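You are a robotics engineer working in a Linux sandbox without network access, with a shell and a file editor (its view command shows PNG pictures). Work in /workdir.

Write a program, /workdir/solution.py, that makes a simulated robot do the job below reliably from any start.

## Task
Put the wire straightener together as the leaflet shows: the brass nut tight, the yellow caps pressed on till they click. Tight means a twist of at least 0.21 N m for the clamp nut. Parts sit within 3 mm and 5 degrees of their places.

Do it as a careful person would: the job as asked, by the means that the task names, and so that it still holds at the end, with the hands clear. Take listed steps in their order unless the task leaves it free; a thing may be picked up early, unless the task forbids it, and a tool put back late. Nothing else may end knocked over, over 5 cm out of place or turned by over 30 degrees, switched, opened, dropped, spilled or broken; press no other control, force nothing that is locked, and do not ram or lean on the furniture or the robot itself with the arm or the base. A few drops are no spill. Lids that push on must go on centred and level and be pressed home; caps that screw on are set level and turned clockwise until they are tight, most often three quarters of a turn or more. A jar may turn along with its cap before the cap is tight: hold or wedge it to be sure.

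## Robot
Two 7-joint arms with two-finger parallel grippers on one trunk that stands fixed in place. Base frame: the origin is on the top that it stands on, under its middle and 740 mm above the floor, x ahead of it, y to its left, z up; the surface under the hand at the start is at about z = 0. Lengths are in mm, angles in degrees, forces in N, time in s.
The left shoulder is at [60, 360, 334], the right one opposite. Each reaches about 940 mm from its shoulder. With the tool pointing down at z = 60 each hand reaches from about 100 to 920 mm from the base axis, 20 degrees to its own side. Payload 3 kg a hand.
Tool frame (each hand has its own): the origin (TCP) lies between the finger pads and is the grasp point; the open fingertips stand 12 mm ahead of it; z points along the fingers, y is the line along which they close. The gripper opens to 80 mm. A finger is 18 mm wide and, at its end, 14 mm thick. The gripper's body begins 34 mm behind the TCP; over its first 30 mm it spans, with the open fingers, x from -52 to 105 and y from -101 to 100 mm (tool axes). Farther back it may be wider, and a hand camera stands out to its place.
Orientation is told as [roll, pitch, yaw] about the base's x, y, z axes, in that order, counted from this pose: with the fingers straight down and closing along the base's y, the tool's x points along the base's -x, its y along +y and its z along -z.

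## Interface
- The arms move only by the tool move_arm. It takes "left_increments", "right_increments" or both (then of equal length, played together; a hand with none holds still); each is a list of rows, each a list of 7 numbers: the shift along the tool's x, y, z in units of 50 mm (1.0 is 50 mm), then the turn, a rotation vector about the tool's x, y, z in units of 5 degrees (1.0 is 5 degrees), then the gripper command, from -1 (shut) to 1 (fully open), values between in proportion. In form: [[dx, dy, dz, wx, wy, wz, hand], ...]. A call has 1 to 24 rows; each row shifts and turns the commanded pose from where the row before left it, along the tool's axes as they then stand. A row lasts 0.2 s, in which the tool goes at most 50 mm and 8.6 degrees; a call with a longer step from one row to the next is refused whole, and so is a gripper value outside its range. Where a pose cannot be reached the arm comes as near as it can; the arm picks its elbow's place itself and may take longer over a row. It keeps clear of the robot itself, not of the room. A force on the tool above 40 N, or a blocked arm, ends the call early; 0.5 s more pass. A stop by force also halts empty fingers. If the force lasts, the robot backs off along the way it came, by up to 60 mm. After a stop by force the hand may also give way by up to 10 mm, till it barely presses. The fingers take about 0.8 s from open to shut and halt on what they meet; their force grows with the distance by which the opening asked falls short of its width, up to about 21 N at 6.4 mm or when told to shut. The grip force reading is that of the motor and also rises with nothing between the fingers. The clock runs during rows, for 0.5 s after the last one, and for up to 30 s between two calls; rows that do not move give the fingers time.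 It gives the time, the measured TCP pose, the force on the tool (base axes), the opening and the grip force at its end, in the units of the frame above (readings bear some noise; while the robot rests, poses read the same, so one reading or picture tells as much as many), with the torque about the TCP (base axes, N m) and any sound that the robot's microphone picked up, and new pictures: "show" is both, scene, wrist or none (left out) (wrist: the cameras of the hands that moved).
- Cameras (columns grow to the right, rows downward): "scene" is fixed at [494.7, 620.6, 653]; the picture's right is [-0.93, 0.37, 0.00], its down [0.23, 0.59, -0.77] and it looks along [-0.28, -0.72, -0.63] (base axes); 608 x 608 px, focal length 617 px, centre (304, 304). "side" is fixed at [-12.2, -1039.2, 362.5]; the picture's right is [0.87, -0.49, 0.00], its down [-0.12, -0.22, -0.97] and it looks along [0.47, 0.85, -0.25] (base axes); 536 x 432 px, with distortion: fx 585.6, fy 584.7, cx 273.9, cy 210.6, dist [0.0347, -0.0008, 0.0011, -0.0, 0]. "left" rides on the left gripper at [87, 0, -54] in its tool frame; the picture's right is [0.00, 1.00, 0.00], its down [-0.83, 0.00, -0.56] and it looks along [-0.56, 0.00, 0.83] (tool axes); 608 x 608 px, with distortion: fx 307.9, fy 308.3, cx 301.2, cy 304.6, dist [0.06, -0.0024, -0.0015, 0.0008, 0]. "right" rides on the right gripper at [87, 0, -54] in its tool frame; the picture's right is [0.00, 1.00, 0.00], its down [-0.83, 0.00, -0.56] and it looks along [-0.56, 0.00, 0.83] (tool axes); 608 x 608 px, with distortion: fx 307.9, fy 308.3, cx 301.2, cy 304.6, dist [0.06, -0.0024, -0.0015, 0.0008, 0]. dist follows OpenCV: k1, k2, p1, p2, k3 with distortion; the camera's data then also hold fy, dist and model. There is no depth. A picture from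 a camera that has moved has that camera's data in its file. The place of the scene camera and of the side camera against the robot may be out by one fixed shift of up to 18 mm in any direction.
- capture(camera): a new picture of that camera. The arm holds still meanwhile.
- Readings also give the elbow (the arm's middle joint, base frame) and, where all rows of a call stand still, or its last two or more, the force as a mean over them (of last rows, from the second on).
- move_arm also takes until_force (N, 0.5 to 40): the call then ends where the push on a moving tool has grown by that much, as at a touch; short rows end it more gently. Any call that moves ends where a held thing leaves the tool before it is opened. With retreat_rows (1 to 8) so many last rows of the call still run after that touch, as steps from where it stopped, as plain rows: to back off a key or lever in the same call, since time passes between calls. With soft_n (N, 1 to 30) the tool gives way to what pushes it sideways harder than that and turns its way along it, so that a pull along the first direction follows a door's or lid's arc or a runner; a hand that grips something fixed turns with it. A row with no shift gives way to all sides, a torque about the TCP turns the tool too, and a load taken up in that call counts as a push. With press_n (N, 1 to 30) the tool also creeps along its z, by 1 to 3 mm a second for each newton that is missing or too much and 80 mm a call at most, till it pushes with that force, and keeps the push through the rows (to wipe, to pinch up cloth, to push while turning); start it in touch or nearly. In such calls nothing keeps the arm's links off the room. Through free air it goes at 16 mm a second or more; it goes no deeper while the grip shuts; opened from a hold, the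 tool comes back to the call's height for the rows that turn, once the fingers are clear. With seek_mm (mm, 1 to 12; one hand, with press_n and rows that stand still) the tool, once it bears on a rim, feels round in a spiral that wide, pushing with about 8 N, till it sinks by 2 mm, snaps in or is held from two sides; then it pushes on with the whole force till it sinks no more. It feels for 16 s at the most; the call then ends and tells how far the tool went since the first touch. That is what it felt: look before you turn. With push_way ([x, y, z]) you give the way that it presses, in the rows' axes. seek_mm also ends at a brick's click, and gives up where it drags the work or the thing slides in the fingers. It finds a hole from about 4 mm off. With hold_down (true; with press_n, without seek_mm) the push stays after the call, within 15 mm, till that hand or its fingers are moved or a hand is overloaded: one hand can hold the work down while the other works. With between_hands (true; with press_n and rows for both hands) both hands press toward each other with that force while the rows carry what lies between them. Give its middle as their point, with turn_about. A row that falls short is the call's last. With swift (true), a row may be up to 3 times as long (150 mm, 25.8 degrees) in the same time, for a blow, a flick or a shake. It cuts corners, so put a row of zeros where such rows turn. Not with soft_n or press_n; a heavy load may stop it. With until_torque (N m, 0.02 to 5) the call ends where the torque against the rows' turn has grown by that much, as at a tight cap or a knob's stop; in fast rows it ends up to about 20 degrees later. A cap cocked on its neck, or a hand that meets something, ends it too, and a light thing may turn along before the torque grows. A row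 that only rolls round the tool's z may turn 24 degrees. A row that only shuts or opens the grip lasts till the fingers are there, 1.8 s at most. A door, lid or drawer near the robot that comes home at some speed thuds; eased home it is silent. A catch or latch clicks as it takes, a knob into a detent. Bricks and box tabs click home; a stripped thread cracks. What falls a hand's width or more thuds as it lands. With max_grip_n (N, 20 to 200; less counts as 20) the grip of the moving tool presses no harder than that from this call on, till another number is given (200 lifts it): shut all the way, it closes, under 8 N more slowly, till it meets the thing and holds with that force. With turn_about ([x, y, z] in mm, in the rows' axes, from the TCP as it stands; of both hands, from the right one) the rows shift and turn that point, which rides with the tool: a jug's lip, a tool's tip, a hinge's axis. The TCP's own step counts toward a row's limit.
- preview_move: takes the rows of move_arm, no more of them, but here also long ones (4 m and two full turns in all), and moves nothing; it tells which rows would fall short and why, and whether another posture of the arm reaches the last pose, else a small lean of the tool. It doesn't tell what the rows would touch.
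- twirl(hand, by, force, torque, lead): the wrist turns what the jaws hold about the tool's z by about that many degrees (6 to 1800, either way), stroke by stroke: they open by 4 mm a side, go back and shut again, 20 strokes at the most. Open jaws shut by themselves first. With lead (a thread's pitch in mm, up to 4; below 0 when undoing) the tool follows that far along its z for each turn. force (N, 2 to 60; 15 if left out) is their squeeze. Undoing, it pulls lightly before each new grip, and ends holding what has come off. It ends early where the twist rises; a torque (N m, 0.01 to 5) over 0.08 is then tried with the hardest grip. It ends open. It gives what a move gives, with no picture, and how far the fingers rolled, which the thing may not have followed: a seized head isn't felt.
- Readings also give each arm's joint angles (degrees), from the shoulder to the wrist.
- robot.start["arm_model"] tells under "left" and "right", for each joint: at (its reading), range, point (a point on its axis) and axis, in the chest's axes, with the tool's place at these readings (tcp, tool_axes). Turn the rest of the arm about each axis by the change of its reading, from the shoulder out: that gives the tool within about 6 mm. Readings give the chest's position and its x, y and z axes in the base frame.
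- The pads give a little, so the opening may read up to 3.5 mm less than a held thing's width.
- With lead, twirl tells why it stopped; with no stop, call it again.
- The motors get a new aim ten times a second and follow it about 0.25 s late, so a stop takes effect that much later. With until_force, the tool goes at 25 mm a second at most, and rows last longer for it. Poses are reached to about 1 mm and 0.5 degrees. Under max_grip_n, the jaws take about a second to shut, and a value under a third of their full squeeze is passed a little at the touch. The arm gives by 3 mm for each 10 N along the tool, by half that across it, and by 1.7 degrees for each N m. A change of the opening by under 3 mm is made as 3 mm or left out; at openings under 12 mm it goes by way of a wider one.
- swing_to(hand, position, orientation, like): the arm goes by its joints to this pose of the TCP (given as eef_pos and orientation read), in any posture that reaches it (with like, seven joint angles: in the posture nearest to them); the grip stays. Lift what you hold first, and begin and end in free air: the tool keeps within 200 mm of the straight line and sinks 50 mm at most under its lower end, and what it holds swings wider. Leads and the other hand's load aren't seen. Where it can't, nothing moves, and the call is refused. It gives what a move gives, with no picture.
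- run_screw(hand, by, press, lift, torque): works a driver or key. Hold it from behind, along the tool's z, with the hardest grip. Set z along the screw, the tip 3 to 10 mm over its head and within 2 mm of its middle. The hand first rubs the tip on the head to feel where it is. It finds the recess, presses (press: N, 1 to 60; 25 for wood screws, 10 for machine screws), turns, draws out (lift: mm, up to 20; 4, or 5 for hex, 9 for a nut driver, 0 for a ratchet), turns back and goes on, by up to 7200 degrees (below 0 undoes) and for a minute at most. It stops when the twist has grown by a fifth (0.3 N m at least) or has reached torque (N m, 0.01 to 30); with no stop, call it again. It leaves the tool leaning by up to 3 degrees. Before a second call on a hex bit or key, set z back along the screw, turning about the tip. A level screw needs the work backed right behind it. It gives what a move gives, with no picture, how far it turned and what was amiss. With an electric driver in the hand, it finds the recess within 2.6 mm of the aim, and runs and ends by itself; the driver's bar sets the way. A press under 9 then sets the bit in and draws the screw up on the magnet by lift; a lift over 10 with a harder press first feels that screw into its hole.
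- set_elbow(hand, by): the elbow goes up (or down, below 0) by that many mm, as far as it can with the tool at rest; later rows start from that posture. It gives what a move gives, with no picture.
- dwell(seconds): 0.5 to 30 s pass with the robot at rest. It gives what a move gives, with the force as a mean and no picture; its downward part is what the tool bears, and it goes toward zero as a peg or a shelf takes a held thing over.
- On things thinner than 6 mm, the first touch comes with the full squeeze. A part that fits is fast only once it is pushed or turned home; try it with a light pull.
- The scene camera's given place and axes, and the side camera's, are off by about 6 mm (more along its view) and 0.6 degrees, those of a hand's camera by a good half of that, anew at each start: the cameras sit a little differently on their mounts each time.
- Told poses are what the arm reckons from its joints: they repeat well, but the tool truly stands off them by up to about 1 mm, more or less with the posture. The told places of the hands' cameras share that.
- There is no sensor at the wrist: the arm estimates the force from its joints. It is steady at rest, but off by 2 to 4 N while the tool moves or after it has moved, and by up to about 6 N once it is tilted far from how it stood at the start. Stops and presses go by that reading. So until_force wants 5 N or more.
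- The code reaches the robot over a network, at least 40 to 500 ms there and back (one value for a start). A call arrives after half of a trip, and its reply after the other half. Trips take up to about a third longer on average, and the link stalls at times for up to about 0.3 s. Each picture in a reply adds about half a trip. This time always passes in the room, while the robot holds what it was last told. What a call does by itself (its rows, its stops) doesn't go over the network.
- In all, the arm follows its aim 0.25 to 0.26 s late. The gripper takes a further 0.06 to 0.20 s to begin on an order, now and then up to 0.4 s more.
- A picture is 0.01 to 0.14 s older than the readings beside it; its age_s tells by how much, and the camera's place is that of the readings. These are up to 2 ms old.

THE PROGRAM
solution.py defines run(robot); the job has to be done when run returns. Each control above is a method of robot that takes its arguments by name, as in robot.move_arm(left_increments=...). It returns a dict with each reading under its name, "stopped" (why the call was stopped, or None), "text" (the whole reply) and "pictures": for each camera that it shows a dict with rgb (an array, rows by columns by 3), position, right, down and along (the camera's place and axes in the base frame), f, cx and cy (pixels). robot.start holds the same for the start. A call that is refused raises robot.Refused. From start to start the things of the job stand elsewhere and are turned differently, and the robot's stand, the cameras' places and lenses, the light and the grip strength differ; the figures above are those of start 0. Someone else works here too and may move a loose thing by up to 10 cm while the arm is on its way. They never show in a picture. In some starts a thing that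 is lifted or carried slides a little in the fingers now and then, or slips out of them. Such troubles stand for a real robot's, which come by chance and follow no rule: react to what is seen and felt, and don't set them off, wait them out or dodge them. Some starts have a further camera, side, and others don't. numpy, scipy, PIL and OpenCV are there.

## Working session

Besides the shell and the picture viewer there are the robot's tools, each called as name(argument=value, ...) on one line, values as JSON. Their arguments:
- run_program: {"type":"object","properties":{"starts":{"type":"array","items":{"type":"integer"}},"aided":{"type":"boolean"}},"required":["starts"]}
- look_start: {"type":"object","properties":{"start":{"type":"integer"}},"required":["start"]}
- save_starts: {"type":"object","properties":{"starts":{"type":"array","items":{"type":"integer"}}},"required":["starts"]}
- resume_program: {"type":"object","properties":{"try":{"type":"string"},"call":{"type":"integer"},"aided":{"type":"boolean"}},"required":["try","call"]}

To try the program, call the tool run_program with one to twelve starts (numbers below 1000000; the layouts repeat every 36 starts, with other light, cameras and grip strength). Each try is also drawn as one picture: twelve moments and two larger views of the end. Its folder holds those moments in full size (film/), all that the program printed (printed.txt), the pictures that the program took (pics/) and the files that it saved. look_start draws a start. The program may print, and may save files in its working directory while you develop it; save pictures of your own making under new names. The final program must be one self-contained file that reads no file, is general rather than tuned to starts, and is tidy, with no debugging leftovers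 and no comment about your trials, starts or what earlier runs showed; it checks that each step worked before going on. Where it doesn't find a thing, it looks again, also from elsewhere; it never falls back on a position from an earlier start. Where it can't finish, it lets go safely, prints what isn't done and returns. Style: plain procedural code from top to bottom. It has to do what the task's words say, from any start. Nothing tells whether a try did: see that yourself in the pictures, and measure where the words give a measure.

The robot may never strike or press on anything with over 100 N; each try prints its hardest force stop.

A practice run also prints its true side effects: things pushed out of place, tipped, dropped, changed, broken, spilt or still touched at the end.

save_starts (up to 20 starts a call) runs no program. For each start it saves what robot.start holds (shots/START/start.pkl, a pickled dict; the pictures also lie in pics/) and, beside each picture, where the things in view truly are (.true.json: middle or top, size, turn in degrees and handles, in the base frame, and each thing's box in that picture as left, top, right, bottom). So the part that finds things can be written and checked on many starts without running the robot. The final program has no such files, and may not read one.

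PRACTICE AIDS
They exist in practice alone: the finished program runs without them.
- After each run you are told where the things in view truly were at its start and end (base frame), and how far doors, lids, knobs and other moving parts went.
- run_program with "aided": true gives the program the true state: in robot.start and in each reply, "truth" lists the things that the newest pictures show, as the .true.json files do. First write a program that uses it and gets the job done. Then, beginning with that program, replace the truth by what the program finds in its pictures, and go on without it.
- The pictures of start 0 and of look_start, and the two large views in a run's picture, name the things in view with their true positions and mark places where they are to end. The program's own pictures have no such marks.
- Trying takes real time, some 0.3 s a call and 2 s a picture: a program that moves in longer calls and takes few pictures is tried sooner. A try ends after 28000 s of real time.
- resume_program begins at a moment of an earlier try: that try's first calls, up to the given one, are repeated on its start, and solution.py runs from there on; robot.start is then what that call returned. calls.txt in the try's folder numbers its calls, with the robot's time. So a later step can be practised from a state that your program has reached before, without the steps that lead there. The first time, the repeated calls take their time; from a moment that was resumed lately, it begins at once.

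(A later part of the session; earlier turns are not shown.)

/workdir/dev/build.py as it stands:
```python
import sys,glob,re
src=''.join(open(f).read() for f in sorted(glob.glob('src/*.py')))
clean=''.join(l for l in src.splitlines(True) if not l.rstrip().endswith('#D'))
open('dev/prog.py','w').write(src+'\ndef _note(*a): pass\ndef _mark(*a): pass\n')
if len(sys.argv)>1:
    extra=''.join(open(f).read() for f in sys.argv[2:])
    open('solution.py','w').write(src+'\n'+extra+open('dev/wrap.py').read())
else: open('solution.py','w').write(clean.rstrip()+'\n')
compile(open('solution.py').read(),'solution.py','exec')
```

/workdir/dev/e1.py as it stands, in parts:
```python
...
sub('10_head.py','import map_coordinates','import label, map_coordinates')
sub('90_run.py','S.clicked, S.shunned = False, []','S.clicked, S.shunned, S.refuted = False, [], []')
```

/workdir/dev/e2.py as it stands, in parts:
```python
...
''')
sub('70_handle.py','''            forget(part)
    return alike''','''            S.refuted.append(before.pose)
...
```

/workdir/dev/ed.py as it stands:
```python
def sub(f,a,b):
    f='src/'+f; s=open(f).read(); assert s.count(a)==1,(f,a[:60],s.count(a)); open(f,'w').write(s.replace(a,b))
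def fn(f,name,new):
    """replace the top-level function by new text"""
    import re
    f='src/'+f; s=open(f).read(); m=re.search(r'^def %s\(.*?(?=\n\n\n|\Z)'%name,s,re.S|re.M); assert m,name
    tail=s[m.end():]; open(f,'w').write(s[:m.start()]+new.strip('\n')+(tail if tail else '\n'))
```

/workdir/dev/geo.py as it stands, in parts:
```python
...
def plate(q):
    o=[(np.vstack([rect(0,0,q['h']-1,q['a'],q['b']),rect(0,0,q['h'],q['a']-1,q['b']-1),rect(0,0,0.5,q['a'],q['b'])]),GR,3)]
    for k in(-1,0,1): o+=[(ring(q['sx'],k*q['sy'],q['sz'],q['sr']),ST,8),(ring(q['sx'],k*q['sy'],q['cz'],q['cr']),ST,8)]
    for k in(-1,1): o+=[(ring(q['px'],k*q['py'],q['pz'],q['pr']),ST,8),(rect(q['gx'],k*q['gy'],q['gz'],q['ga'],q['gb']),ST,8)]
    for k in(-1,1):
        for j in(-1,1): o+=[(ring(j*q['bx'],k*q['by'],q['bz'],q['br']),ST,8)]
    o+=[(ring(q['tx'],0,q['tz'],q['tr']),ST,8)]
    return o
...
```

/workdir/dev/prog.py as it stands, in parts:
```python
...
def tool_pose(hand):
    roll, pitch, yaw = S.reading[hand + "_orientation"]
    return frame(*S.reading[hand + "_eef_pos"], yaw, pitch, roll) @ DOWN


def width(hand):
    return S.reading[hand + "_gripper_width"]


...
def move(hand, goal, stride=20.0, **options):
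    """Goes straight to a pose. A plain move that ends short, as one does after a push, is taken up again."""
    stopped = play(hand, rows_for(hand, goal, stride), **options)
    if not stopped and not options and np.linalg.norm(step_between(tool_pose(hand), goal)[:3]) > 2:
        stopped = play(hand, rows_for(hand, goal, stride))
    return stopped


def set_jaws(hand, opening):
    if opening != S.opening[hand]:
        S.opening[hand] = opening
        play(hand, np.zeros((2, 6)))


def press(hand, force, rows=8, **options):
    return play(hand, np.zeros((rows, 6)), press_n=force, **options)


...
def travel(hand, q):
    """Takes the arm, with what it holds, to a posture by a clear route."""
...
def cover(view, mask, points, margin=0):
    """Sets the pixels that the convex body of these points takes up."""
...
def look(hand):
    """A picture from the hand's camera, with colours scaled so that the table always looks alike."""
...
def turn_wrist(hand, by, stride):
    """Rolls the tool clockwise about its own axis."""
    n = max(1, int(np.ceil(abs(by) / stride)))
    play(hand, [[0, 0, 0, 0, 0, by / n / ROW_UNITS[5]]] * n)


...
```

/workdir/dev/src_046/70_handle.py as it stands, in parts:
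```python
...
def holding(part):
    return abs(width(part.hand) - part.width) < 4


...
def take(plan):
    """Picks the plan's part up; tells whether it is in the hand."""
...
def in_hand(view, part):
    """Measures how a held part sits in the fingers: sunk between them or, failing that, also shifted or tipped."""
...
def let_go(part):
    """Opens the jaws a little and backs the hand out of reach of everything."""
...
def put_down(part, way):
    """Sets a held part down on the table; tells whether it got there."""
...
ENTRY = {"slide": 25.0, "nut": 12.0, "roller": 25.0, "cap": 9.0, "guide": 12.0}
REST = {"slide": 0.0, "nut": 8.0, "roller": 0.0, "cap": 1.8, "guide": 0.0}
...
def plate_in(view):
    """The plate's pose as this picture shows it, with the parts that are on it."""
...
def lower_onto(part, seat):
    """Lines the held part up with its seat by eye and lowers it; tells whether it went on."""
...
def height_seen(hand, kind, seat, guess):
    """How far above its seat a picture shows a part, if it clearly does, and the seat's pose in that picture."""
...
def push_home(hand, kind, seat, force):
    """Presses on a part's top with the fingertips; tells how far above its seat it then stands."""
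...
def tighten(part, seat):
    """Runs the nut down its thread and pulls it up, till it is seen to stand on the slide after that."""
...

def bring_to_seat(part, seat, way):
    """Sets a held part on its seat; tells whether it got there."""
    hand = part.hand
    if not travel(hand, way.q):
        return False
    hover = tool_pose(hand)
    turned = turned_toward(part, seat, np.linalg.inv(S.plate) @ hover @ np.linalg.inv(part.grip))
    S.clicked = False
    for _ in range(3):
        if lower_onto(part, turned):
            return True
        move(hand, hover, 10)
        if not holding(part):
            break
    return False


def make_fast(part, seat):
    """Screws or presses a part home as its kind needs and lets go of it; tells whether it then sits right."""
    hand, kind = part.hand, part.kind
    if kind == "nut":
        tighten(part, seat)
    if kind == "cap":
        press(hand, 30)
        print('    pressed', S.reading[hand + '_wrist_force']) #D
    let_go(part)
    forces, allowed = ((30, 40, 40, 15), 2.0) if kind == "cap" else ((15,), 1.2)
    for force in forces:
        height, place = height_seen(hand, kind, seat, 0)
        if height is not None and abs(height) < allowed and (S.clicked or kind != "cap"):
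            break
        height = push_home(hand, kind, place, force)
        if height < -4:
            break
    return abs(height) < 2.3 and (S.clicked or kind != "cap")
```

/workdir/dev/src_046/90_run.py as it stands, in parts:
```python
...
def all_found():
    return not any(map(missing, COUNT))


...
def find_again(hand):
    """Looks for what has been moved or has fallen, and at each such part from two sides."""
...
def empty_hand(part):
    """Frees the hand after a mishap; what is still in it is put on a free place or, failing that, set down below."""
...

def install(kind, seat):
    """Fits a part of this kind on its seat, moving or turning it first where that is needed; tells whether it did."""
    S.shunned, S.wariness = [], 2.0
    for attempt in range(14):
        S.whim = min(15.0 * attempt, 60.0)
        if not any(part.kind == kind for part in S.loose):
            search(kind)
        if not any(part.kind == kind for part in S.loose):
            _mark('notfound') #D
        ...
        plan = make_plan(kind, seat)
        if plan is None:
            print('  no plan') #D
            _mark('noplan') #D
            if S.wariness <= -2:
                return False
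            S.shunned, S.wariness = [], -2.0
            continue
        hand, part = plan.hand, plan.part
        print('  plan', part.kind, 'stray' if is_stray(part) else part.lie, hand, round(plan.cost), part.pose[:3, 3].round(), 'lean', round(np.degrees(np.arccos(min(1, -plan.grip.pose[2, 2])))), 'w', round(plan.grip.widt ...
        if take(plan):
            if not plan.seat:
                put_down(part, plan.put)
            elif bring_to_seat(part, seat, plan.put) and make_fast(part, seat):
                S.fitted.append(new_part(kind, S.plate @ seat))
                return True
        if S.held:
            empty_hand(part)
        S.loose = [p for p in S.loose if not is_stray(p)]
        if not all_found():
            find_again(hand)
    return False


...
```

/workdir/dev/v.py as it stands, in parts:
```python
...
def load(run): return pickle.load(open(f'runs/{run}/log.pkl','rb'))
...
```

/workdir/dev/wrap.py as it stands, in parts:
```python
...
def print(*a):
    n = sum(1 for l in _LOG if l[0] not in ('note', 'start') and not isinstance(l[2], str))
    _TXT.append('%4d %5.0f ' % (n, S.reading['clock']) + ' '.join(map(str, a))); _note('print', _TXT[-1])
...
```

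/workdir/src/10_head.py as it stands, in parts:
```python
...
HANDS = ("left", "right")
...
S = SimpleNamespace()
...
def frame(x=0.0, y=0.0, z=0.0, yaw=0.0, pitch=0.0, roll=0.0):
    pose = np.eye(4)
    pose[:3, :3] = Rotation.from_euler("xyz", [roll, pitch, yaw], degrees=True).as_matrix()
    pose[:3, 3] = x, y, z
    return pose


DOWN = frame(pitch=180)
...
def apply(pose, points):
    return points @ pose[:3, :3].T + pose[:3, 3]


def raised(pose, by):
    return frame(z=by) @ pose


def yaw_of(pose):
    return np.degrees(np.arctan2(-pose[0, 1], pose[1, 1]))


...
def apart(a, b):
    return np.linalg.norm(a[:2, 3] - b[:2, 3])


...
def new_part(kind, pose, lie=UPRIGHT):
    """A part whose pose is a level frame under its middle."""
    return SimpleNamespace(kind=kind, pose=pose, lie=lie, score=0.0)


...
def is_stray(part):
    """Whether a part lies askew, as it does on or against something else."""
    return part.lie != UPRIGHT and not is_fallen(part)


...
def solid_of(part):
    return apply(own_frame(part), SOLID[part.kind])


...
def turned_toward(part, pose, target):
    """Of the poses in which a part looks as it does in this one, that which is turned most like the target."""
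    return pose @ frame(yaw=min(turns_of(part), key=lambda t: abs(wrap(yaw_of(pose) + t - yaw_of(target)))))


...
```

```bash
cd /workdir && cat > dev/stops.py <<'EOF'
import sys,pickle,glob
for d in sorted(glob.glob('runs/%s_start*'%sys.argv[1])):
    try: L=pickle.load(open(d+'/log.pkl','rb'))
    except Exception as e: print(d,'no log'); continue
    n=0; prev=None
    for name,kw,r in L:
        if name in('note','start') or isinstance(r,str): continue
        n+=1
        t=r.get('text','')
        if 'passed its limit' in t or 'blocked' in t or 'thud' in t or 'crack' in t:
            hand=kw.get('hand') or [k for k in kw if 'incre' in k][0].split('_')[0]
            rows=kw.get(hand+'_increments')
            print(d[5:],n,name,{k:v for k,v in kw.items() if 'incre' not in k and k not in('like','orientation')},rows and (len(rows),[round(x,2) for x in rows[0]]),r[hand+'_eef_pos'],[l[:90] for l in t.splitlines() if 'limit' in l or 'heard' in l or 'blocked' in l])
EOF
python3 dev/stops.py 046; for s in 60 57 53 72 71 73 74 75 76 77 78 79; do echo == $s $(grep -m1 "  grip" runs/046_start$s/dbg.txt | awk '{print $NF}'); grep -E "twirl|stroke |seen nut" runs/046_start$s/dbg.txt | awk '{$1="";$2="";print}' | tr -d '\n' | sed 's/stroke/\//g' | cut -c1-420; echo; done
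```

```text
046_start60 297 swing_to {'hand': 'left', 'position': [553.7857252279719, 225.63212425008317, 125.46076866024758]} None [554.0, 225.6, 125.9] ['heard: thud']
046_start60 446 move_arm {'press_n': 30} (8, [0.0, 0.0, 0.0, 0.0, 0.0, 0.0, -1.0]) [291.4, 14.3, 59.9] ['heard: snap', 'stopped in row 3 (left hand): the force on the tool passed its limit at 40 N (the readings']
046_start60 498 move_arm {'press_n': 30} (8, [0.0, 0.0, 0.0, 0.0, 0.0, 0.0, -1.0]) [326.6, -18.8, 59.6] ['heard: snap', 'stopped in row 3 (right hand): the force on the tool passed its limit at 40 N (the reading']
046_start71 231 move_arm {'until_force': 12} (7, [0.0, 0.0, 0.08, -0.0, -0.01, 0.01, -1.0]) [291.1, 113.8, 65.1] ['stopped in row 4 (right hand): the force on the tool passed its limit at 40 N (the reading']
046_start71 377 move_arm {} (24, [-0.22, -0.11, 0.0, -0.07, -0.16, -0.0, 0.15]) [118.7, -182.1, 93.0] ["stopped in row 24 (left hand): the arm was blocked (arm near the robot's body); the comman"]
046_start71 379 move_arm {} (24, [-0.01, -0.02, 0.0, -0.03, 0.0, -0.12, 0.15]) [115.1, -182.5, 91.9] ["stopped in row 6 (left hand): the arm was blocked (arm near the robot's body); the command"]
046_start72 494 move_arm {'press_n': 8} (6, [0.0, 0.0, 0.0, 0.0, 0.0, 0.0, -1.0]) [308.1, 17.6, 46.2] ['stopped in row 3 (left hand): the force on the tool passed its limit at 40 N (the readings']
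046_start73 323 move_arm {'until_force': 12} (2, [-0.0, -0.0, 0.28, -0.02, -0.04, 0.01, 0.6]) [57.4, 134.9, 39.3] ["stopped in row 1 (left hand): the arm was blocked (arm near the robot's body); the command"]
046_start73 330 move_arm {'until_force': 12} (2, [0.0, -0.0, 0.28, 0.02, -0.01, -0.0, 0.6]) [57.3, 134.3, 41.1] ["stopped in row 1 (left hand): the arm was blocked (arm near the robot's body); the command"]
046_start73 334 move_arm {'until_force': 12} (4, [-0.0, -0.0, 0.25, -0.01, -0.01, 0.0, 0.6]) [57.3, 133.8, 55.5] ["stopped in row 4 (left hand): the arm was blocked (arm near the robot's body); the command"]
046_start73 394 move_arm {'press_n': 30} (8, [0.0, 0.0, 0.0, 0.0, 0.0, 0.0, -1.0]) [290.6, -14.4, 59.9] ['heard: snap', 'stopped in row 3 (right hand): the force on the tool passed its limit at 40 N (the reading']
046_start75 375 move_arm {'press_n': 30} (8, [0.0, 0.0, 0.0, 0.0, 0.0, 0.0, -1.0]) [240.2, 36.5, 71.8] ['heard: snap', 'stopped in row 6 (left hand): the force on the tool passed its limit at 40 N (the readings']
046_start78 398 move_arm {'press_n': 30} (8, [0.0, 0.0, 0.0, 0.0, 0.0, 0.0, -1.0]) [241.8, 37.2, 55.5] ['stopped in row 5 (right hand): the force on the tool passed its limit at 40 N (the reading']
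== 60 21.5
  twirl 1070.0 7  seen nut 0.62 [0.2 0. 3.7]  twirl 913.0 7  seen nut 0.67 [0. 0.1 0.9]  / 120 20.6 -0.28 31.1  / 120 21.2 0.03 31.1  / 120 21.4 0.07 31.1  / 120 21.1 0.03 30.8  / 120 20.7 0.06 30.8  / 48 21.4 0.04 30.8  / 48 20.6 0.04 30.8  / 48 20.8 -0.38 31.1  seen nut 0.53 [-0.1 0.1 0.6]  seen nut 0.72 [ 0.1 -0.1 0.5]

== 57 41.3
  twirl 1050.0 7  seen nut 0.8 [-0. 0.1 3.7]  twirl 934.0 7  seen nut 0.52 [-0.2 0. 0.7]  / 120 40.4 0.0 31.0  / 120 40.5 0.0 31.0  / 120 41.2 0.04 31.0  / 120 41.4 0.17 31.0  / 48 41.0 0.02 31.0  / 48 41.0 0.18 31.0  / 48 40.9 -0.26 31.1  seen nut 0.65 [-0.4 0.3 0. ]  seen nut 0.72 [-0.4 0.2 0.4]

== 53 32.2
  twirl 1170.0 7  seen nut 0.71 [-0.2 0.2 3.7]  twirl 914.0 6  seen nut 0.55 [0. 0.2 0.5]  / 120 31.7 0.24 31.0  / 120 31.6 0.2 30.7  / 120 32.3 0.13 31.0  / 120 31.9 0.25 31.0  / 48 32.3 0.22 31.0  / 48 31.9 0.15 31.0  / 48 32.0 0.17 31.0  seen nut 0.53 [ 0.2 -0. 0. ]  seen nut 0.53 [0.1 0. 0.2]

== 72 44.7
  twirl 1080.0 7  seen nut 0.58 [0.2 0.2 3.9]  twirl 977.0 7  seen nut 0.51 [0.2 0.2 0.6]  / 120 44.9 0.44 30.8  / 120 45.3 0.24 30.8  / 120 45.4 0.14 30.8  / 120 44.9 0.33 30.8  / 48 45.2 0.21 30.8  / 48 45.4 0.27 30.8  / 48 44.6 0.04 30.8  seen nut 0.33 [-0. -0.1 0.7]  seen nut 0.47 [0.1 0. 0.3]

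== 71 35.6
  twirl 1100.0 7  seen nut 0.75 [-0.1 0. 4. ]  twirl 1007.0 7  seen nut 0.65 [-0. 0.2 0.5]  / 120 35.9 0.15 31.1  / 120 36.4 0.33 31.1  / 120 36.1 0.29 31.1  / 120 35.6 0.14 31.1  / 48 35.8 0.27 31.1  / 48 36.0 0.32 31.1  / 48 35.8 0.3 31.1  seen nut 0.74 [0.1 0. 0.1]  seen nut 0.72 [0. 0.1 0.1]

== 73 22.7
  twirl 1030.0 7  seen nut 0.58 [-0.1 -0.1 4.3]  twirl 1030.0 7  seen nut 0.59 [-0. -0.3 0.6]  / 120 22.7 0.26 31.1  / 120 22.8 0.1 31.1  / 120 23.0 0.18 31.1  / 120 22.6 -0.03 31.1  / 48 23.2 -0.02 31.1  / 48 22.9 -0.15 31.1  / 48 23.1 0.09 31.1  seen nut 0.53 [ 0.4 -0.2 0.2]  seen nut 0.57 [ 0.3 -0.3 0.1]

== 74 35.8
  twirl 1110.0 7  seen nut 0.56 [0.1 0. 3.8]  twirl 961.0 7  seen nut 0.7 [-0.3 0.4 0.3]  / 120 36.0 0.18 30.7  / 120 36.3 0.37 30.7  / 120 36.2 0.41 30.9  / 48 35.8 0.18 30.9  / 48 35.6 0.31 30.9  / 48 35.6 0.27 30.9  seen nut 0.56 [-0.1 -0.2 0.1]  seen nut 0.56 [-0.1 -0.1 -0. ]

== 75 20.9
  twirl 1080.0 7  seen nut 0.48 [ 0.1 -0.2 4. ]  twirl 1009.0 7  seen nut 0.56 [ 0. -0.4 0.3]  / 120 20.9 0.3 31.2  / 120 21.4 0.06 31.2  / 120 21.6 0.2 31.2  / 48 20.5 0.09 31.2  / 48 20.9 0.3 31.2  / 48 21.4 0.26 31.2  seen nut 0.56 [ 0.3 -0.2 0.3]  seen nut 0.64 [ 0.4 -0.1 0.6]

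== 76 33.0
  twirl 1090.0 7  seen nut 0.47 [0.2 0.2 3.7]  twirl 934.0 7  seen nut 0.66 [0. 0. 0.9]  / 120 33.1 -0.08 31.4  / 120 32.9 0.39 31.0  / 120 33.0 0.3 31.0  / 120 33.2 0.28 31.0  / 120 32.6 0.37 31.0  / 48 32.8 0.26 31.0  / 48 33.1 0.16 30.7  / 48 33.6 0.2 31.0  seen nut 0.39 [ 0. -0.1 0.9]  seen nut 0.37 [-0.1 -0. 0.7]

== 77 44.2
  twirl 1110.0 7  seen nut 0.7 [0.1 0.1 3.8]  twirl 951.0 7  seen nut 0.68 [0. 0.2 0.6]  / 120 44.3 0.41 31.1  / 120 44.3 0.14 31.1  / 120 43.9 0.22 31.1  / 120 44.3 0.36 31.1  / 48 44.1 0.24 31.1  / 48 44.2 0.17 31.1  / 48 44.2 0.29 31.1  seen nut 0.52 [-0.1 0. 0.2]  seen nut 0.6 [-0. -0. 0.2]

== 78 29.2
  twirl 1110.0 7  seen nut 0.72 [ 0.2 -0.2 3.9]  twirl 977.0 7  seen nut 0.72 [ 0. -0.2 0.5]  / 120 29.5 0.1 30.9  / 120 29.5 0.01 30.9  / 120 29.0 -0.05 30.9  / 120 28.9 0.03 30.9  / 48 28.6 -0.07 31.1  / 48 29.1 -0.06 31.1  / 48 29.2 0.09 31.1  seen nut 0.69 [-0. -0. 0.1]  seen nut 0.65 [-0. -0. 0.2]

== 79 26.9
  twirl 1110.0 7  seen nut 0.63 [-0.3 0.1 3.7]  twirl 926.0 6  seen nut 0.62 [-0.2 0.1 0.5]  / 120 26.2 -0.14 30.9  / 120 25.8 0.25 30.9  / 120 25.5 0.51 30.9  / 120 26.1 0.1 30.9  / 48 26.3 0.24 30.9  / 48 25.9 0.18 30.9  / 48 25.7 0.35 30.9  seen nut 0.62 [-0.2 -0.3 0. ]  seen nut 0.62 [-0.2 -0.1 0.1]
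```

```bash
cd /workdir && cat > dev/x5.py <<'EOF'
def run(robot):
    S.robot=robot; S.reading=robot.start; S.clicked=False
    if 'left_eef_pos' not in S.reading: S.reading=robot.dwell(seconds=0.5)
    hand=min(HANDS,key=lambda h:tool_pose(h)[2,3]); S.opening={h:width(h) for h in HANDS}
    def nut(key='yaw'):
        r=robot.capture(camera=hand)
        return [t[key] for t in r.get('truth',[]) if 'nut' in str(t.get('name'))]
    c=nut('centre')[0]; out=['y0',nut()]
    over=frame(c[0],c[1],59.3,yaw_of(tool_pose(hand)))@DOWN
    set_jaws(hand,40); move(hand,raised(over,22)); move(hand,over,5)
    def stroke(by,stride):
        set_jaws(hand,0); turn_wrist(hand,by,stride); g=S.reading[hand+'_grip_force']; set_jaws(hand,40)
        turn_wrist(hand,-by,12); move(hand,over,5); out.append((by,stride,nut(),g))
    stroke(60,4); stroke(60,8)
    stroke(-40,4)
    stroke(-48,24); stroke(-48,24)
    stroke(120,4); stroke(60,4); stroke(60,8); stroke(48,24); stroke(48,24)
    print(*out)
EOF
python3 dev/build.py dbg dev/x5.py; python3 - <<'EOF'
import pickle
for s in (60,75,73,74,78,76):
    L=pickle.load(open(f'/workdir/runs/046_start{s}/log.pkl','rb'))
    print(s,[(a[1][1],a[1][2]) for a in L if a[0]=='note' and a[1][0]=='state' and a[1][1]=='step2'])
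EOF
sed -n '1,3p' runs/046_start60/calls.txt
```

```text
60 [('step2', 179)]
75 [('step2', 173)]
73 [('step2', 196)]
74 [('step2', 185)]
78 [('step2', 165)]
76 [('step2', 300)]
1 1.2 s move_arm
2 2.5 s move_arm
3 3.8 s swing_to
```

resume_program(try="046_start60", call=178, aided=true)

```text
start 60: the program ran to its end; ended at 435 s after 66 calls; force stops 0; side effects: none; picture: runs/047_start60/film.png
truly, at the start (base frame, mm): roller slide middle [475.0, -381.0, 19.0], turned -118.0 degrees; grooved roller middle [199.0, -33.0, 8.0], turned -11.0 degrees; grooved roller middle [554.0, 234.0, 8.0], turned -104.0 degrees; grooved roller middle [421.0, 155.0, 8.0], turned -157.0 degrees; grooved roller middle [401.0, 298.0, 8.0], turned 144.0 degrees; grooved roller middle [287.0, 207.0, 8.0], turned 131.0 degrees; wire guide middle [243.0, 345.0, 17.0], turned -148.0 degrees; wire guide middle [444.0, -122.0, 17.0], turned 43.0 degrees; clamp nut middle [263.0, -444.0, 18.0], turned 39.0 degrees; stud cap middle [355.0, -402.0, 8.0], turned 94.0 degrees; stud cap middle [391.0, -320.0, 8.0], turned 93.0 degrees; stud cap middle [215.0, -237.0, 8.0], turned 66.0 degrees; stud cap middle [474.0, -60.0, 8.0], turned 137.0 degrees; stud cap middle [368.0, -252.0, 8.0], turned 129.0 degrees; leaflet middle [630.0, -38.0, 133.0], turned -88.0 degrees; leaflet middle [921.0, -50.0, 133.0], turned 90.0 degrees
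truly, at the end (base frame, mm): roller slide middle [344.0, -50.0, 35.0], turned -90.0 degrees; grooved roller middle [199.0, -33.0, 8.0], turned -11.0 degrees; grooved roller middle [554.0, 234.0, 8.0], turned -104.0 degrees; grooved roller middle [421.0, 155.0, 8.0], turned -157.0 degrees; grooved roller middle [401.0, 298.0, 8.0], turned 144.0 degrees; grooved roller middle [287.0, 207.0, 8.0], turned 131.0 degrees; wire guide middle [243.0, 345.0, 17.0], turned -148.0 degrees; wire guide middle [444.0, -122.0, 17.0], turned 43.0 degrees; clamp nut middle [360.0, -50.0, 46.0], turned 90.0 degrees; stud cap middle [355.0, -402.0, 8.0], turned 94.0 degrees; stud cap middle [391.0, -320.0, 8.0], turned 93.0 degrees; stud cap middle [215.0, -237.0, 8.0], turned 66.0 degrees; stud cap middle [474.0, -60.0, 8.0], turned 137.0 degrees; stud cap middle [368.0, -252.0, 8.0], turned 129.0 degrees; leaflet middle [630.0, -38.0, 133.0], turned -88.0 degrees
  66   435 y0 [89.0] (60, 4, [89.0], 21.0) (60, 8, [89.0], 21.4) (-40, 4, [89.0], 21.1) (-48, 24, [130.0], 21.2) (-48, 24, [178.0], 21.1) (120, 4, [94.0], 20.6) (60, 4, [94.0], 21.3) (60, 8, [93.0], 21.2) (48, 24, [91.0], 21.0) (48, 24, [90.0], 21.0) real 95 s, cpu 0 s
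```

resume_program(try="046_start75", call=172, aided=true)

```text
start 75: the program ran to its end; ended at 519 s after 66 calls; force stops 0; side effects: none; picture: runs/048_start75/film.png
truly, at the start (base frame, mm): roller slide middle [164.0, -87.0, 19.0], turned 171.0 degrees; grooved roller middle [356.0, 41.0, 8.0], turned 49.0 degrees; grooved roller middle [185.0, 243.0, 8.0], turned -100.0 degrees; grooved roller middle [426.0, 281.0, 8.0], turned 121.0 degrees; grooved roller middle [374.0, 395.0, 8.0], turned 86.0 degrees; grooved roller middle [394.0, 152.0, 8.0], turned 41.0 degrees; wire guide middle [238.0, 318.0, 17.0], turned -66.0 degrees; wire guide middle [152.0, 106.0, 17.0], turned -118.0 degrees; clamp nut middle [328.0, -65.0, 18.0], turned -145.0 degrees; stud cap middle [131.0, -235.0, 8.0], turned -101.0 degrees; stud cap middle [154.0, -4.0, 8.0], turned -168.0 degrees; stud cap middle [394.0, -298.0, 8.0], turned -104.0 degrees; stud cap middle [322.0, -303.0, 8.0], turned 71.0 degrees; stud cap middle [329.0, -236.0, 8.0], turned 118.0 degrees; leaflet middle [579.0, -27.0, 133.0], turned -85.0 degrees; leaflet middle [871.0, 100.0, 133.0], turned 90.0 degrees
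truly, at the end (base frame, mm): roller slide middle [294.0, 100.0, 35.0], turned -90.0 degrees; grooved roller middle [356.0, 41.0, 8.0], turned 49.0 degrees; grooved roller middle [185.0, 243.0, 8.0], turned -100.0 degrees; grooved roller middle [426.0, 281.0, 8.0], turned 121.0 degrees; grooved roller middle [374.0, 395.0, 8.0], turned 86.0 degrees; grooved roller middle [394.0, 152.0, 8.0], turned 41.0 degrees; wire guide middle [238.0, 318.0, 17.0], turned -66.0 degrees; wire guide middle [152.0, 106.0, 17.0], turned -118.0 degrees; clamp nut middle [310.0, 100.0, 46.0], turned -171.0 degrees; stud cap middle [131.0, -235.0, 8.0], turned -101.0 degrees; stud cap middle [154.0, -4.0, 8.0], turned -168.0 degrees; stud cap middle [394.0, -298.0, 8.0], turned -104.0 degrees; stud cap middle [322.0, -303.0, 8.0], turned 71.0 degrees; stud cap middle [329.0, -236.0, 8.0], turned 118.0 degrees; leaflet middle [579.0, -27.0, 133.0], turned -85.0 degrees
  66   518 y0 [-171.0] (60, 4, [-171.0], 20.5) (60, 8, [-171.0], 21.1) (-40, 4, [-171.0], 20.7) (-48, 24, [-141.0], 20.9) (-48, 24, [-93.0], 20.6) (120, 4, [-166.0], 21.0) (60, 4, [-167.0], 20.8) (60, 8, [-167.0], 21.0) (48, 24, [-170.0], 20.4) (48, 24, [-171.0], 21.2) real 100 s, cpu 0 s
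```

resume_program(try="046_start73", call=195, aided=true)

```text
start 73: the program ran to its end; ended at 511 s after 65 calls; force stops 0; side effects: none; picture: runs/049_start73/film.png
truly, at the start (base frame, mm): roller slide middle [169.0, -156.0, 19.0], turned 131.0 degrees; grooved roller middle [302.0, 392.0, 8.0], turned -3.0 degrees; grooved roller middle [391.0, 434.0, 8.0], turned -64.0 degrees; grooved roller middle [384.0, 242.0, 8.0], turned 54.0 degrees; grooved roller middle [405.0, 39.0, 8.0], turned -94.0 degrees; grooved roller middle [57.0, 134.0, 8.0], turned 111.0 degrees; wire guide middle [229.0, 346.0, 17.0], turned 168.0 degrees; wire guide middle [211.0, 138.0, 17.0], turned 16.0 degrees; clamp nut middle [260.0, -407.0, 18.0], turned 98.0 degrees; stud cap middle [593.0, -196.0, 8.0], turned 66.0 degrees; stud cap middle [191.0, -21.0, 8.0], turned -164.0 degrees; stud cap middle [446.0, -246.0, 8.0], turned 101.0 degrees; stud cap middle [418.0, -90.0, 8.0], turned 7.0 degrees; stud cap middle [233.0, 60.0, 8.0], turned 158.0 degrees; leaflet middle [573.0, 134.0, 133.0], turned -89.0 degrees
truly, at the end (base frame, mm): roller slide middle [344.0, 50.0, 35.0], turned -90.0 degrees; grooved roller middle [302.0, 392.0, 8.0], turned -3.0 degrees; grooved roller middle [391.0, 434.0, 8.0], turned -64.0 degrees; grooved roller middle [384.0, 242.0, 8.0], turned 54.0 degrees; grooved roller middle [405.0, 39.0, 8.0], turned -94.0 degrees; grooved roller middle [57.0, 134.0, 8.0], turned 111.0 degrees; wire guide middle [229.0, 346.0, 17.0], turned 168.0 degrees; wire guide middle [211.0, 138.0, 17.0], turned 16.0 degrees; clamp nut middle [360.0, 50.0, 46.0], turned 151.0 degrees; stud cap middle [593.0, -196.0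, 8.0], turned 66.0 degrees; stud cap middle [191.0, -21.0, 8.0], turned -164.0 degrees; stud cap middle [446.0, -246.0, 8.0], turned 101.0 degrees; stud cap middle [418.0, -90.0, 8.0], turned 7.0 degrees; stud cap middle [233.0, 60.0, 8.0], turned 158.0 degrees; leaflet middle [573.0, 134.0, 133.0], turned -89.0 degrees
  65   510 y0 [148.0] (60, 4, [148.0], 23.2) (60, 8, [148.0], 22.9) (-40, 4, [148.0], 22.4) (-48, 24, [149.0], 23.1) (-48, 24, [172.0], 22.8) (120, 4, [154.0], 23.3) (60, 4, [154.0], 22.7) (60, 8, [154.0], 23.0) (48, 24, [152.0], 23.6) (48, 24, [151.0], 23.4) real 102 s, cpu 1 s
```

resume_program(try="046_start74", call=184, aided=true)

```text
start 74: the program ran to its end; ended at 441 s after 66 calls; force stops 0; side effects: none; picture: runs/050_start74/film.png
truly, at the start (base frame, mm): roller slide middle [276.0, -403.0, 19.0], turned -33.0 degrees; grooved roller middle [301.0, 245.0, 8.0], turned -139.0 degrees; grooved roller middle [259.0, 448.0, 8.0], turned 167.0 degrees; grooved roller middle [457.0, 359.0, 8.0], turned -23.0 degrees; grooved roller middle [449.0, 221.0, 8.0], turned -158.0 degrees; grooved roller middle [213.0, 162.0, 8.0], turned -70.0 degrees; wire guide middle [419.0, 494.0, 17.0], turned 115.0 degrees; wire guide middle [265.0, 386.0, 17.0], turned 105.0 degrees; clamp nut middle [243.0, -151.0, 18.0], turned -87.0 degrees; stud cap middle [160.0, -247.0, 8.0], turned 150.0 degrees; stud cap middle [423.0, -97.0, 8.0], turned -64.0 degrees; stud cap middle [434.0, -179.0, 8.0], turned -74.0 degrees; stud cap middle [264.0, -279.0, 8.0], turned -8.0 degrees; stud cap middle [211.0, -25.0, 8.0], turned -141.0 degrees; leaflet middle [643.0, 128.0, 133.0], turned -90.0 degrees; leaflet middle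 [921.0, 50.0, 133.0], turned 90.0 degrees
truly, at the end (base frame, mm): roller slide middle [344.0, 50.0, 35.0], turned -90.0 degrees; grooved roller middle [301.0, 245.0, 8.0], turned -139.0 degrees; grooved roller middle [259.0, 448.0, 8.0], turned 167.0 degrees; grooved roller middle [457.0, 359.0, 8.0], turned -23.0 degrees; grooved roller middle [449.0, 221.0, 8.0], turned -158.0 degrees; grooved roller middle [213.0, 162.0, 8.0], turned -70.0 degrees; wire guide middle [419.0, 494.0, 17.0], turned 115.0 degrees; wire guide middle [265.0, 386.0, 17.0], turned 105.0 degrees; clamp nut middle [360.0, 50.0, 46.0], turned -95.0 degrees; stud cap middle [160.0, -247.0, 8.0], turned 150.0 degrees; stud cap middle [423.0, -97.0, 8.0], turned -64.0 degrees; stud cap middle [434.0, -179.0, 8.0], turned -74.0 degrees; stud cap middle [264.0, -279.0, 8.0], turned -8.0 degrees; stud cap middle [211.0, -25.0, 8.0], turned -141.0 degrees; leaflet middle [643.0, 128.0, 133.0], turned -90.0 degrees
  66   441 y0 [-95.0] (60, 4, [-95.0], 36.0) (60, 8, [-95.0], 35.8) (-40, 4, [-95.0], 35.8) (-48, 24, [-64.0], 35.9) (-48, 24, [-16.0], 36.3) (120, 4, [-93.0], 35.6) (60, 4, [-94.0], 35.9) (60, 8, [-94.0], 35.6) (48, 24, [-94.0], 36.0) (48, 24, [-95.0], 35.7) real 87 s, cpu 0 s
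```

```bash
cd /workdir && cat > /tmp/e3.py <<'EOF'
import sys; sys.path.insert(0,'dev')
from ed import sub, fn
fn('70_handle.py','bring_to_seat','''
def bring_to_seat(part, seat, way):
    """Sets a held part on its seat; tells whether it got there."""
    hand, S.clicked = part.hand, False
    if not travel(hand, way.q):
        return False
    hover = tool_pose(hand)
    turned = turned_toward(part, seat, np.linalg.inv(S.plate) @ hover @ np.linalg.inv(part.grip))
    for _ in range(3):
        if lower_onto(part, turned):
            return True
        if holding(part):
            move(hand, hover, 10)
        if not holding(part):
            break
    return False
''')
fn('70_handle.py','make_fast','''
def sits_right(hand, kind, seat):
    """Tells whether a part is home, a cap only after its click; one that isn't seen to be is pressed on first."""
    forces, allowed = ((30, 40, 40, 15), 2.0) if kind == "cap" else ((15,), 1.2)
    for force in forces:
        height, place = height_seen(hand, kind, seat, 0)
        if height is not None and abs(height) < allowed and (S.clicked or kind != "cap"):
            break
        height = push_home(hand, kind, place, force)
        if height < -4:
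            break
    return abs(height) < 2.3 and (S.clicked or kind != "cap")


def make_fast(part, seat):
    """Screws or presses a part home as its kind needs and lets go of it; tells whether it then sits right."""
    if part.kind == "nut":
        tighten(part, seat)
    if part.kind == "cap":
        press(part.hand, 30)
        print('    pressed', S.reading[part.hand + '_wrist_force']) #D
    let_go(part)
    return sits_right(part.hand, part.kind, seat)


def landed(hand, kind, seat):
    """Whether a part that left the fingers over its seat is seen and felt to have dropped onto it."""
    if kind == "nut" or apart(tool_pose(hand), S.plate @ seat) > 30:
        return False
    height, place = height_seen(hand, kind, seat, REST[kind])
    seen = height is not None and abs(height - REST[kind]) < 2.5
    return seen and push_home(hand, kind, place, 15) > -4 and sits_right(hand, kind, seat)
''')
sub('90_run.py','''def install(kind, seat):''','''def carry_out(plan, seat):
    """Brings the plan's part to its seat or to a free place; tells whether it is fitted."""
    part = plan.part
    if take(plan):
        if not plan.seat:
            put_down(part, plan.put)
        elif bring_to_seat(part, seat, plan.put):
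            return make_fast(part, seat)
    if not S.held:
        return False
    empty_hand(part)
    return plan.seat and landed(plan.hand, part.kind, seat)


def install(kind, seat):''')
sub('90_run.py','''        hand, part = plan.hand, plan.part
        print''','''        hand, part = plan.hand, plan.part #D
        print''')
sub('90_run.py','''        if take(plan):
            if not plan.seat:
                put_down(part, plan.put)
            elif bring_to_seat(part, seat, plan.put) and make_fast(part, seat):
                S.fitted.append(new_part(kind, S.plate @ seat))
                return True
        if S.held:
            empty_hand(part)
        S.loose = [p for p in S.loose if not is_stray(p)]
        if not all_found():
            find_again(hand)
''','''        if carry_out(plan, seat):
            S.fitted.append(new_part(kind, S.plate @ seat))
            return True
        S.loose = [part for part in S.loose if not is_stray(part)]
        if not all_found():
            find_again(plan.hand)
''')
EOF
python3 /tmp/e3.py; python3 dev/build.py; cat dev/x3.py; cat dev/resume.py; cat dev/fix.py
```

```text
_bring=bring_to_seat
_R=[]
def bring_to_seat(part, seat, way):
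    if not _R: _R.append(np.random.default_rng(int(abs(S.plate[0,3]*1000))))
    r=_R[0]; hand=part.hand
    if r.random()>0.27: return _bring(part, seat, way)
    if not travel(hand, way.q): return False
    for _ in range(30):
        x,y=r.uniform(-85,85),r.uniform(-170,170)
        p=apply(S.plate,np.array([x,y,0.]))
        t=tool_pose(hand); goal=frame(p[0]-t[0,3],p[1]-t[1,3])@t
        line=np.array([t@nudge(step_between(t,goal)*k) for k in np.linspace(0,1,8)])
        path=follow(hand,joints(hand),line)
        if len(path)==8 and (arm_gaps(hand,path,hand_balls(60),obstacles(),joints(OTHER[hand]))>[4,3]).all(): break
    else: return _bring(part, seat, way)
    move(hand,goal)
    print('  DROP',part.kind,round(x),round(y))
    set_jaws(hand,min(80,part.width+6)); set_jaws(hand,0)
    return False
import sys,pickle,base64,zlib,subprocess
run,label=sys.argv[1:3]
L=pickle.load(open(f'runs/{run}/log.pkl','rb'))
M=[l[1] for l in L if l[0]=='note' and l[1][0]=='state']
m=[m for m in M if m[1]==label]
if not m: print([(m[1],m[2]) for m in M]); sys.exit()
m=m[int(__import__("os").environ.get("K",0))]
open('/tmp/state.py','w').write('_STATE=%r\n'%base64.b64encode(zlib.compress(m[3])))
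subprocess.run(['python3','dev/build.py','dbg','/tmp/state.py',*sys.argv[3:]]); off=int(open(f'runs/{run}/calls.txt').read().strip().split('\n')[-1].split()[0])-sum(1 for l in L if l[0] not in('note','start') and not isinstance(l[2],str)); print('call',m[2]+off)
def _fix():
    S.refuted=getattr(S,'refuted',[])
    for p in S.loose+S.fitted+S.held:
        if not hasattr(p,'lump'): p.lump=None
```

```bash
cd /workdir && cat > /tmp/e4.py <<'EOF'
import sys; sys.path.insert(0,'dev')
from ed import sub, fn
sub('70_handle.py','''        if holding(part):
            move(hand, hover, 10)
''','''        move(hand, hover, 10)
''')
EOF
python3 /tmp/e4.py; cat > dev/x6.py <<'EOF'
_lower=lower_onto
_R=[]; _DONE=set()
def lower_onto(part, seat):
    if not _R: _R.append(np.random.default_rng(int(abs(S.plate[0,3]*1000))))
    r=_R[0]; hand=part.hand; n=len(S.fitted)
    if n in _DONE or (r.random()>0.45 and n>0):
        _DONE.add(n); return _lower(part, seat)
    _DONE.add(n)
    view=look(hand); in_hand(view,part)
    cover(view, view.hidden, apply(view.tool @ np.linalg.inv(part.grip), solid_of(part)), 4)
    goal=plate_in(view) @ seat @ part.grip; up=ENTRY[part.kind]+3+r.uniform(0,14)
    move(hand,raised(goal,up),12)
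    print('  DROP',part.kind,round(up))
    set_jaws(hand,min(80,part.width+6)); move(hand,raised(tool_pose(hand),25)); set_jaws(hand,0)
    return False
EOF
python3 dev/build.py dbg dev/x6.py
```

```text
(no output)
```

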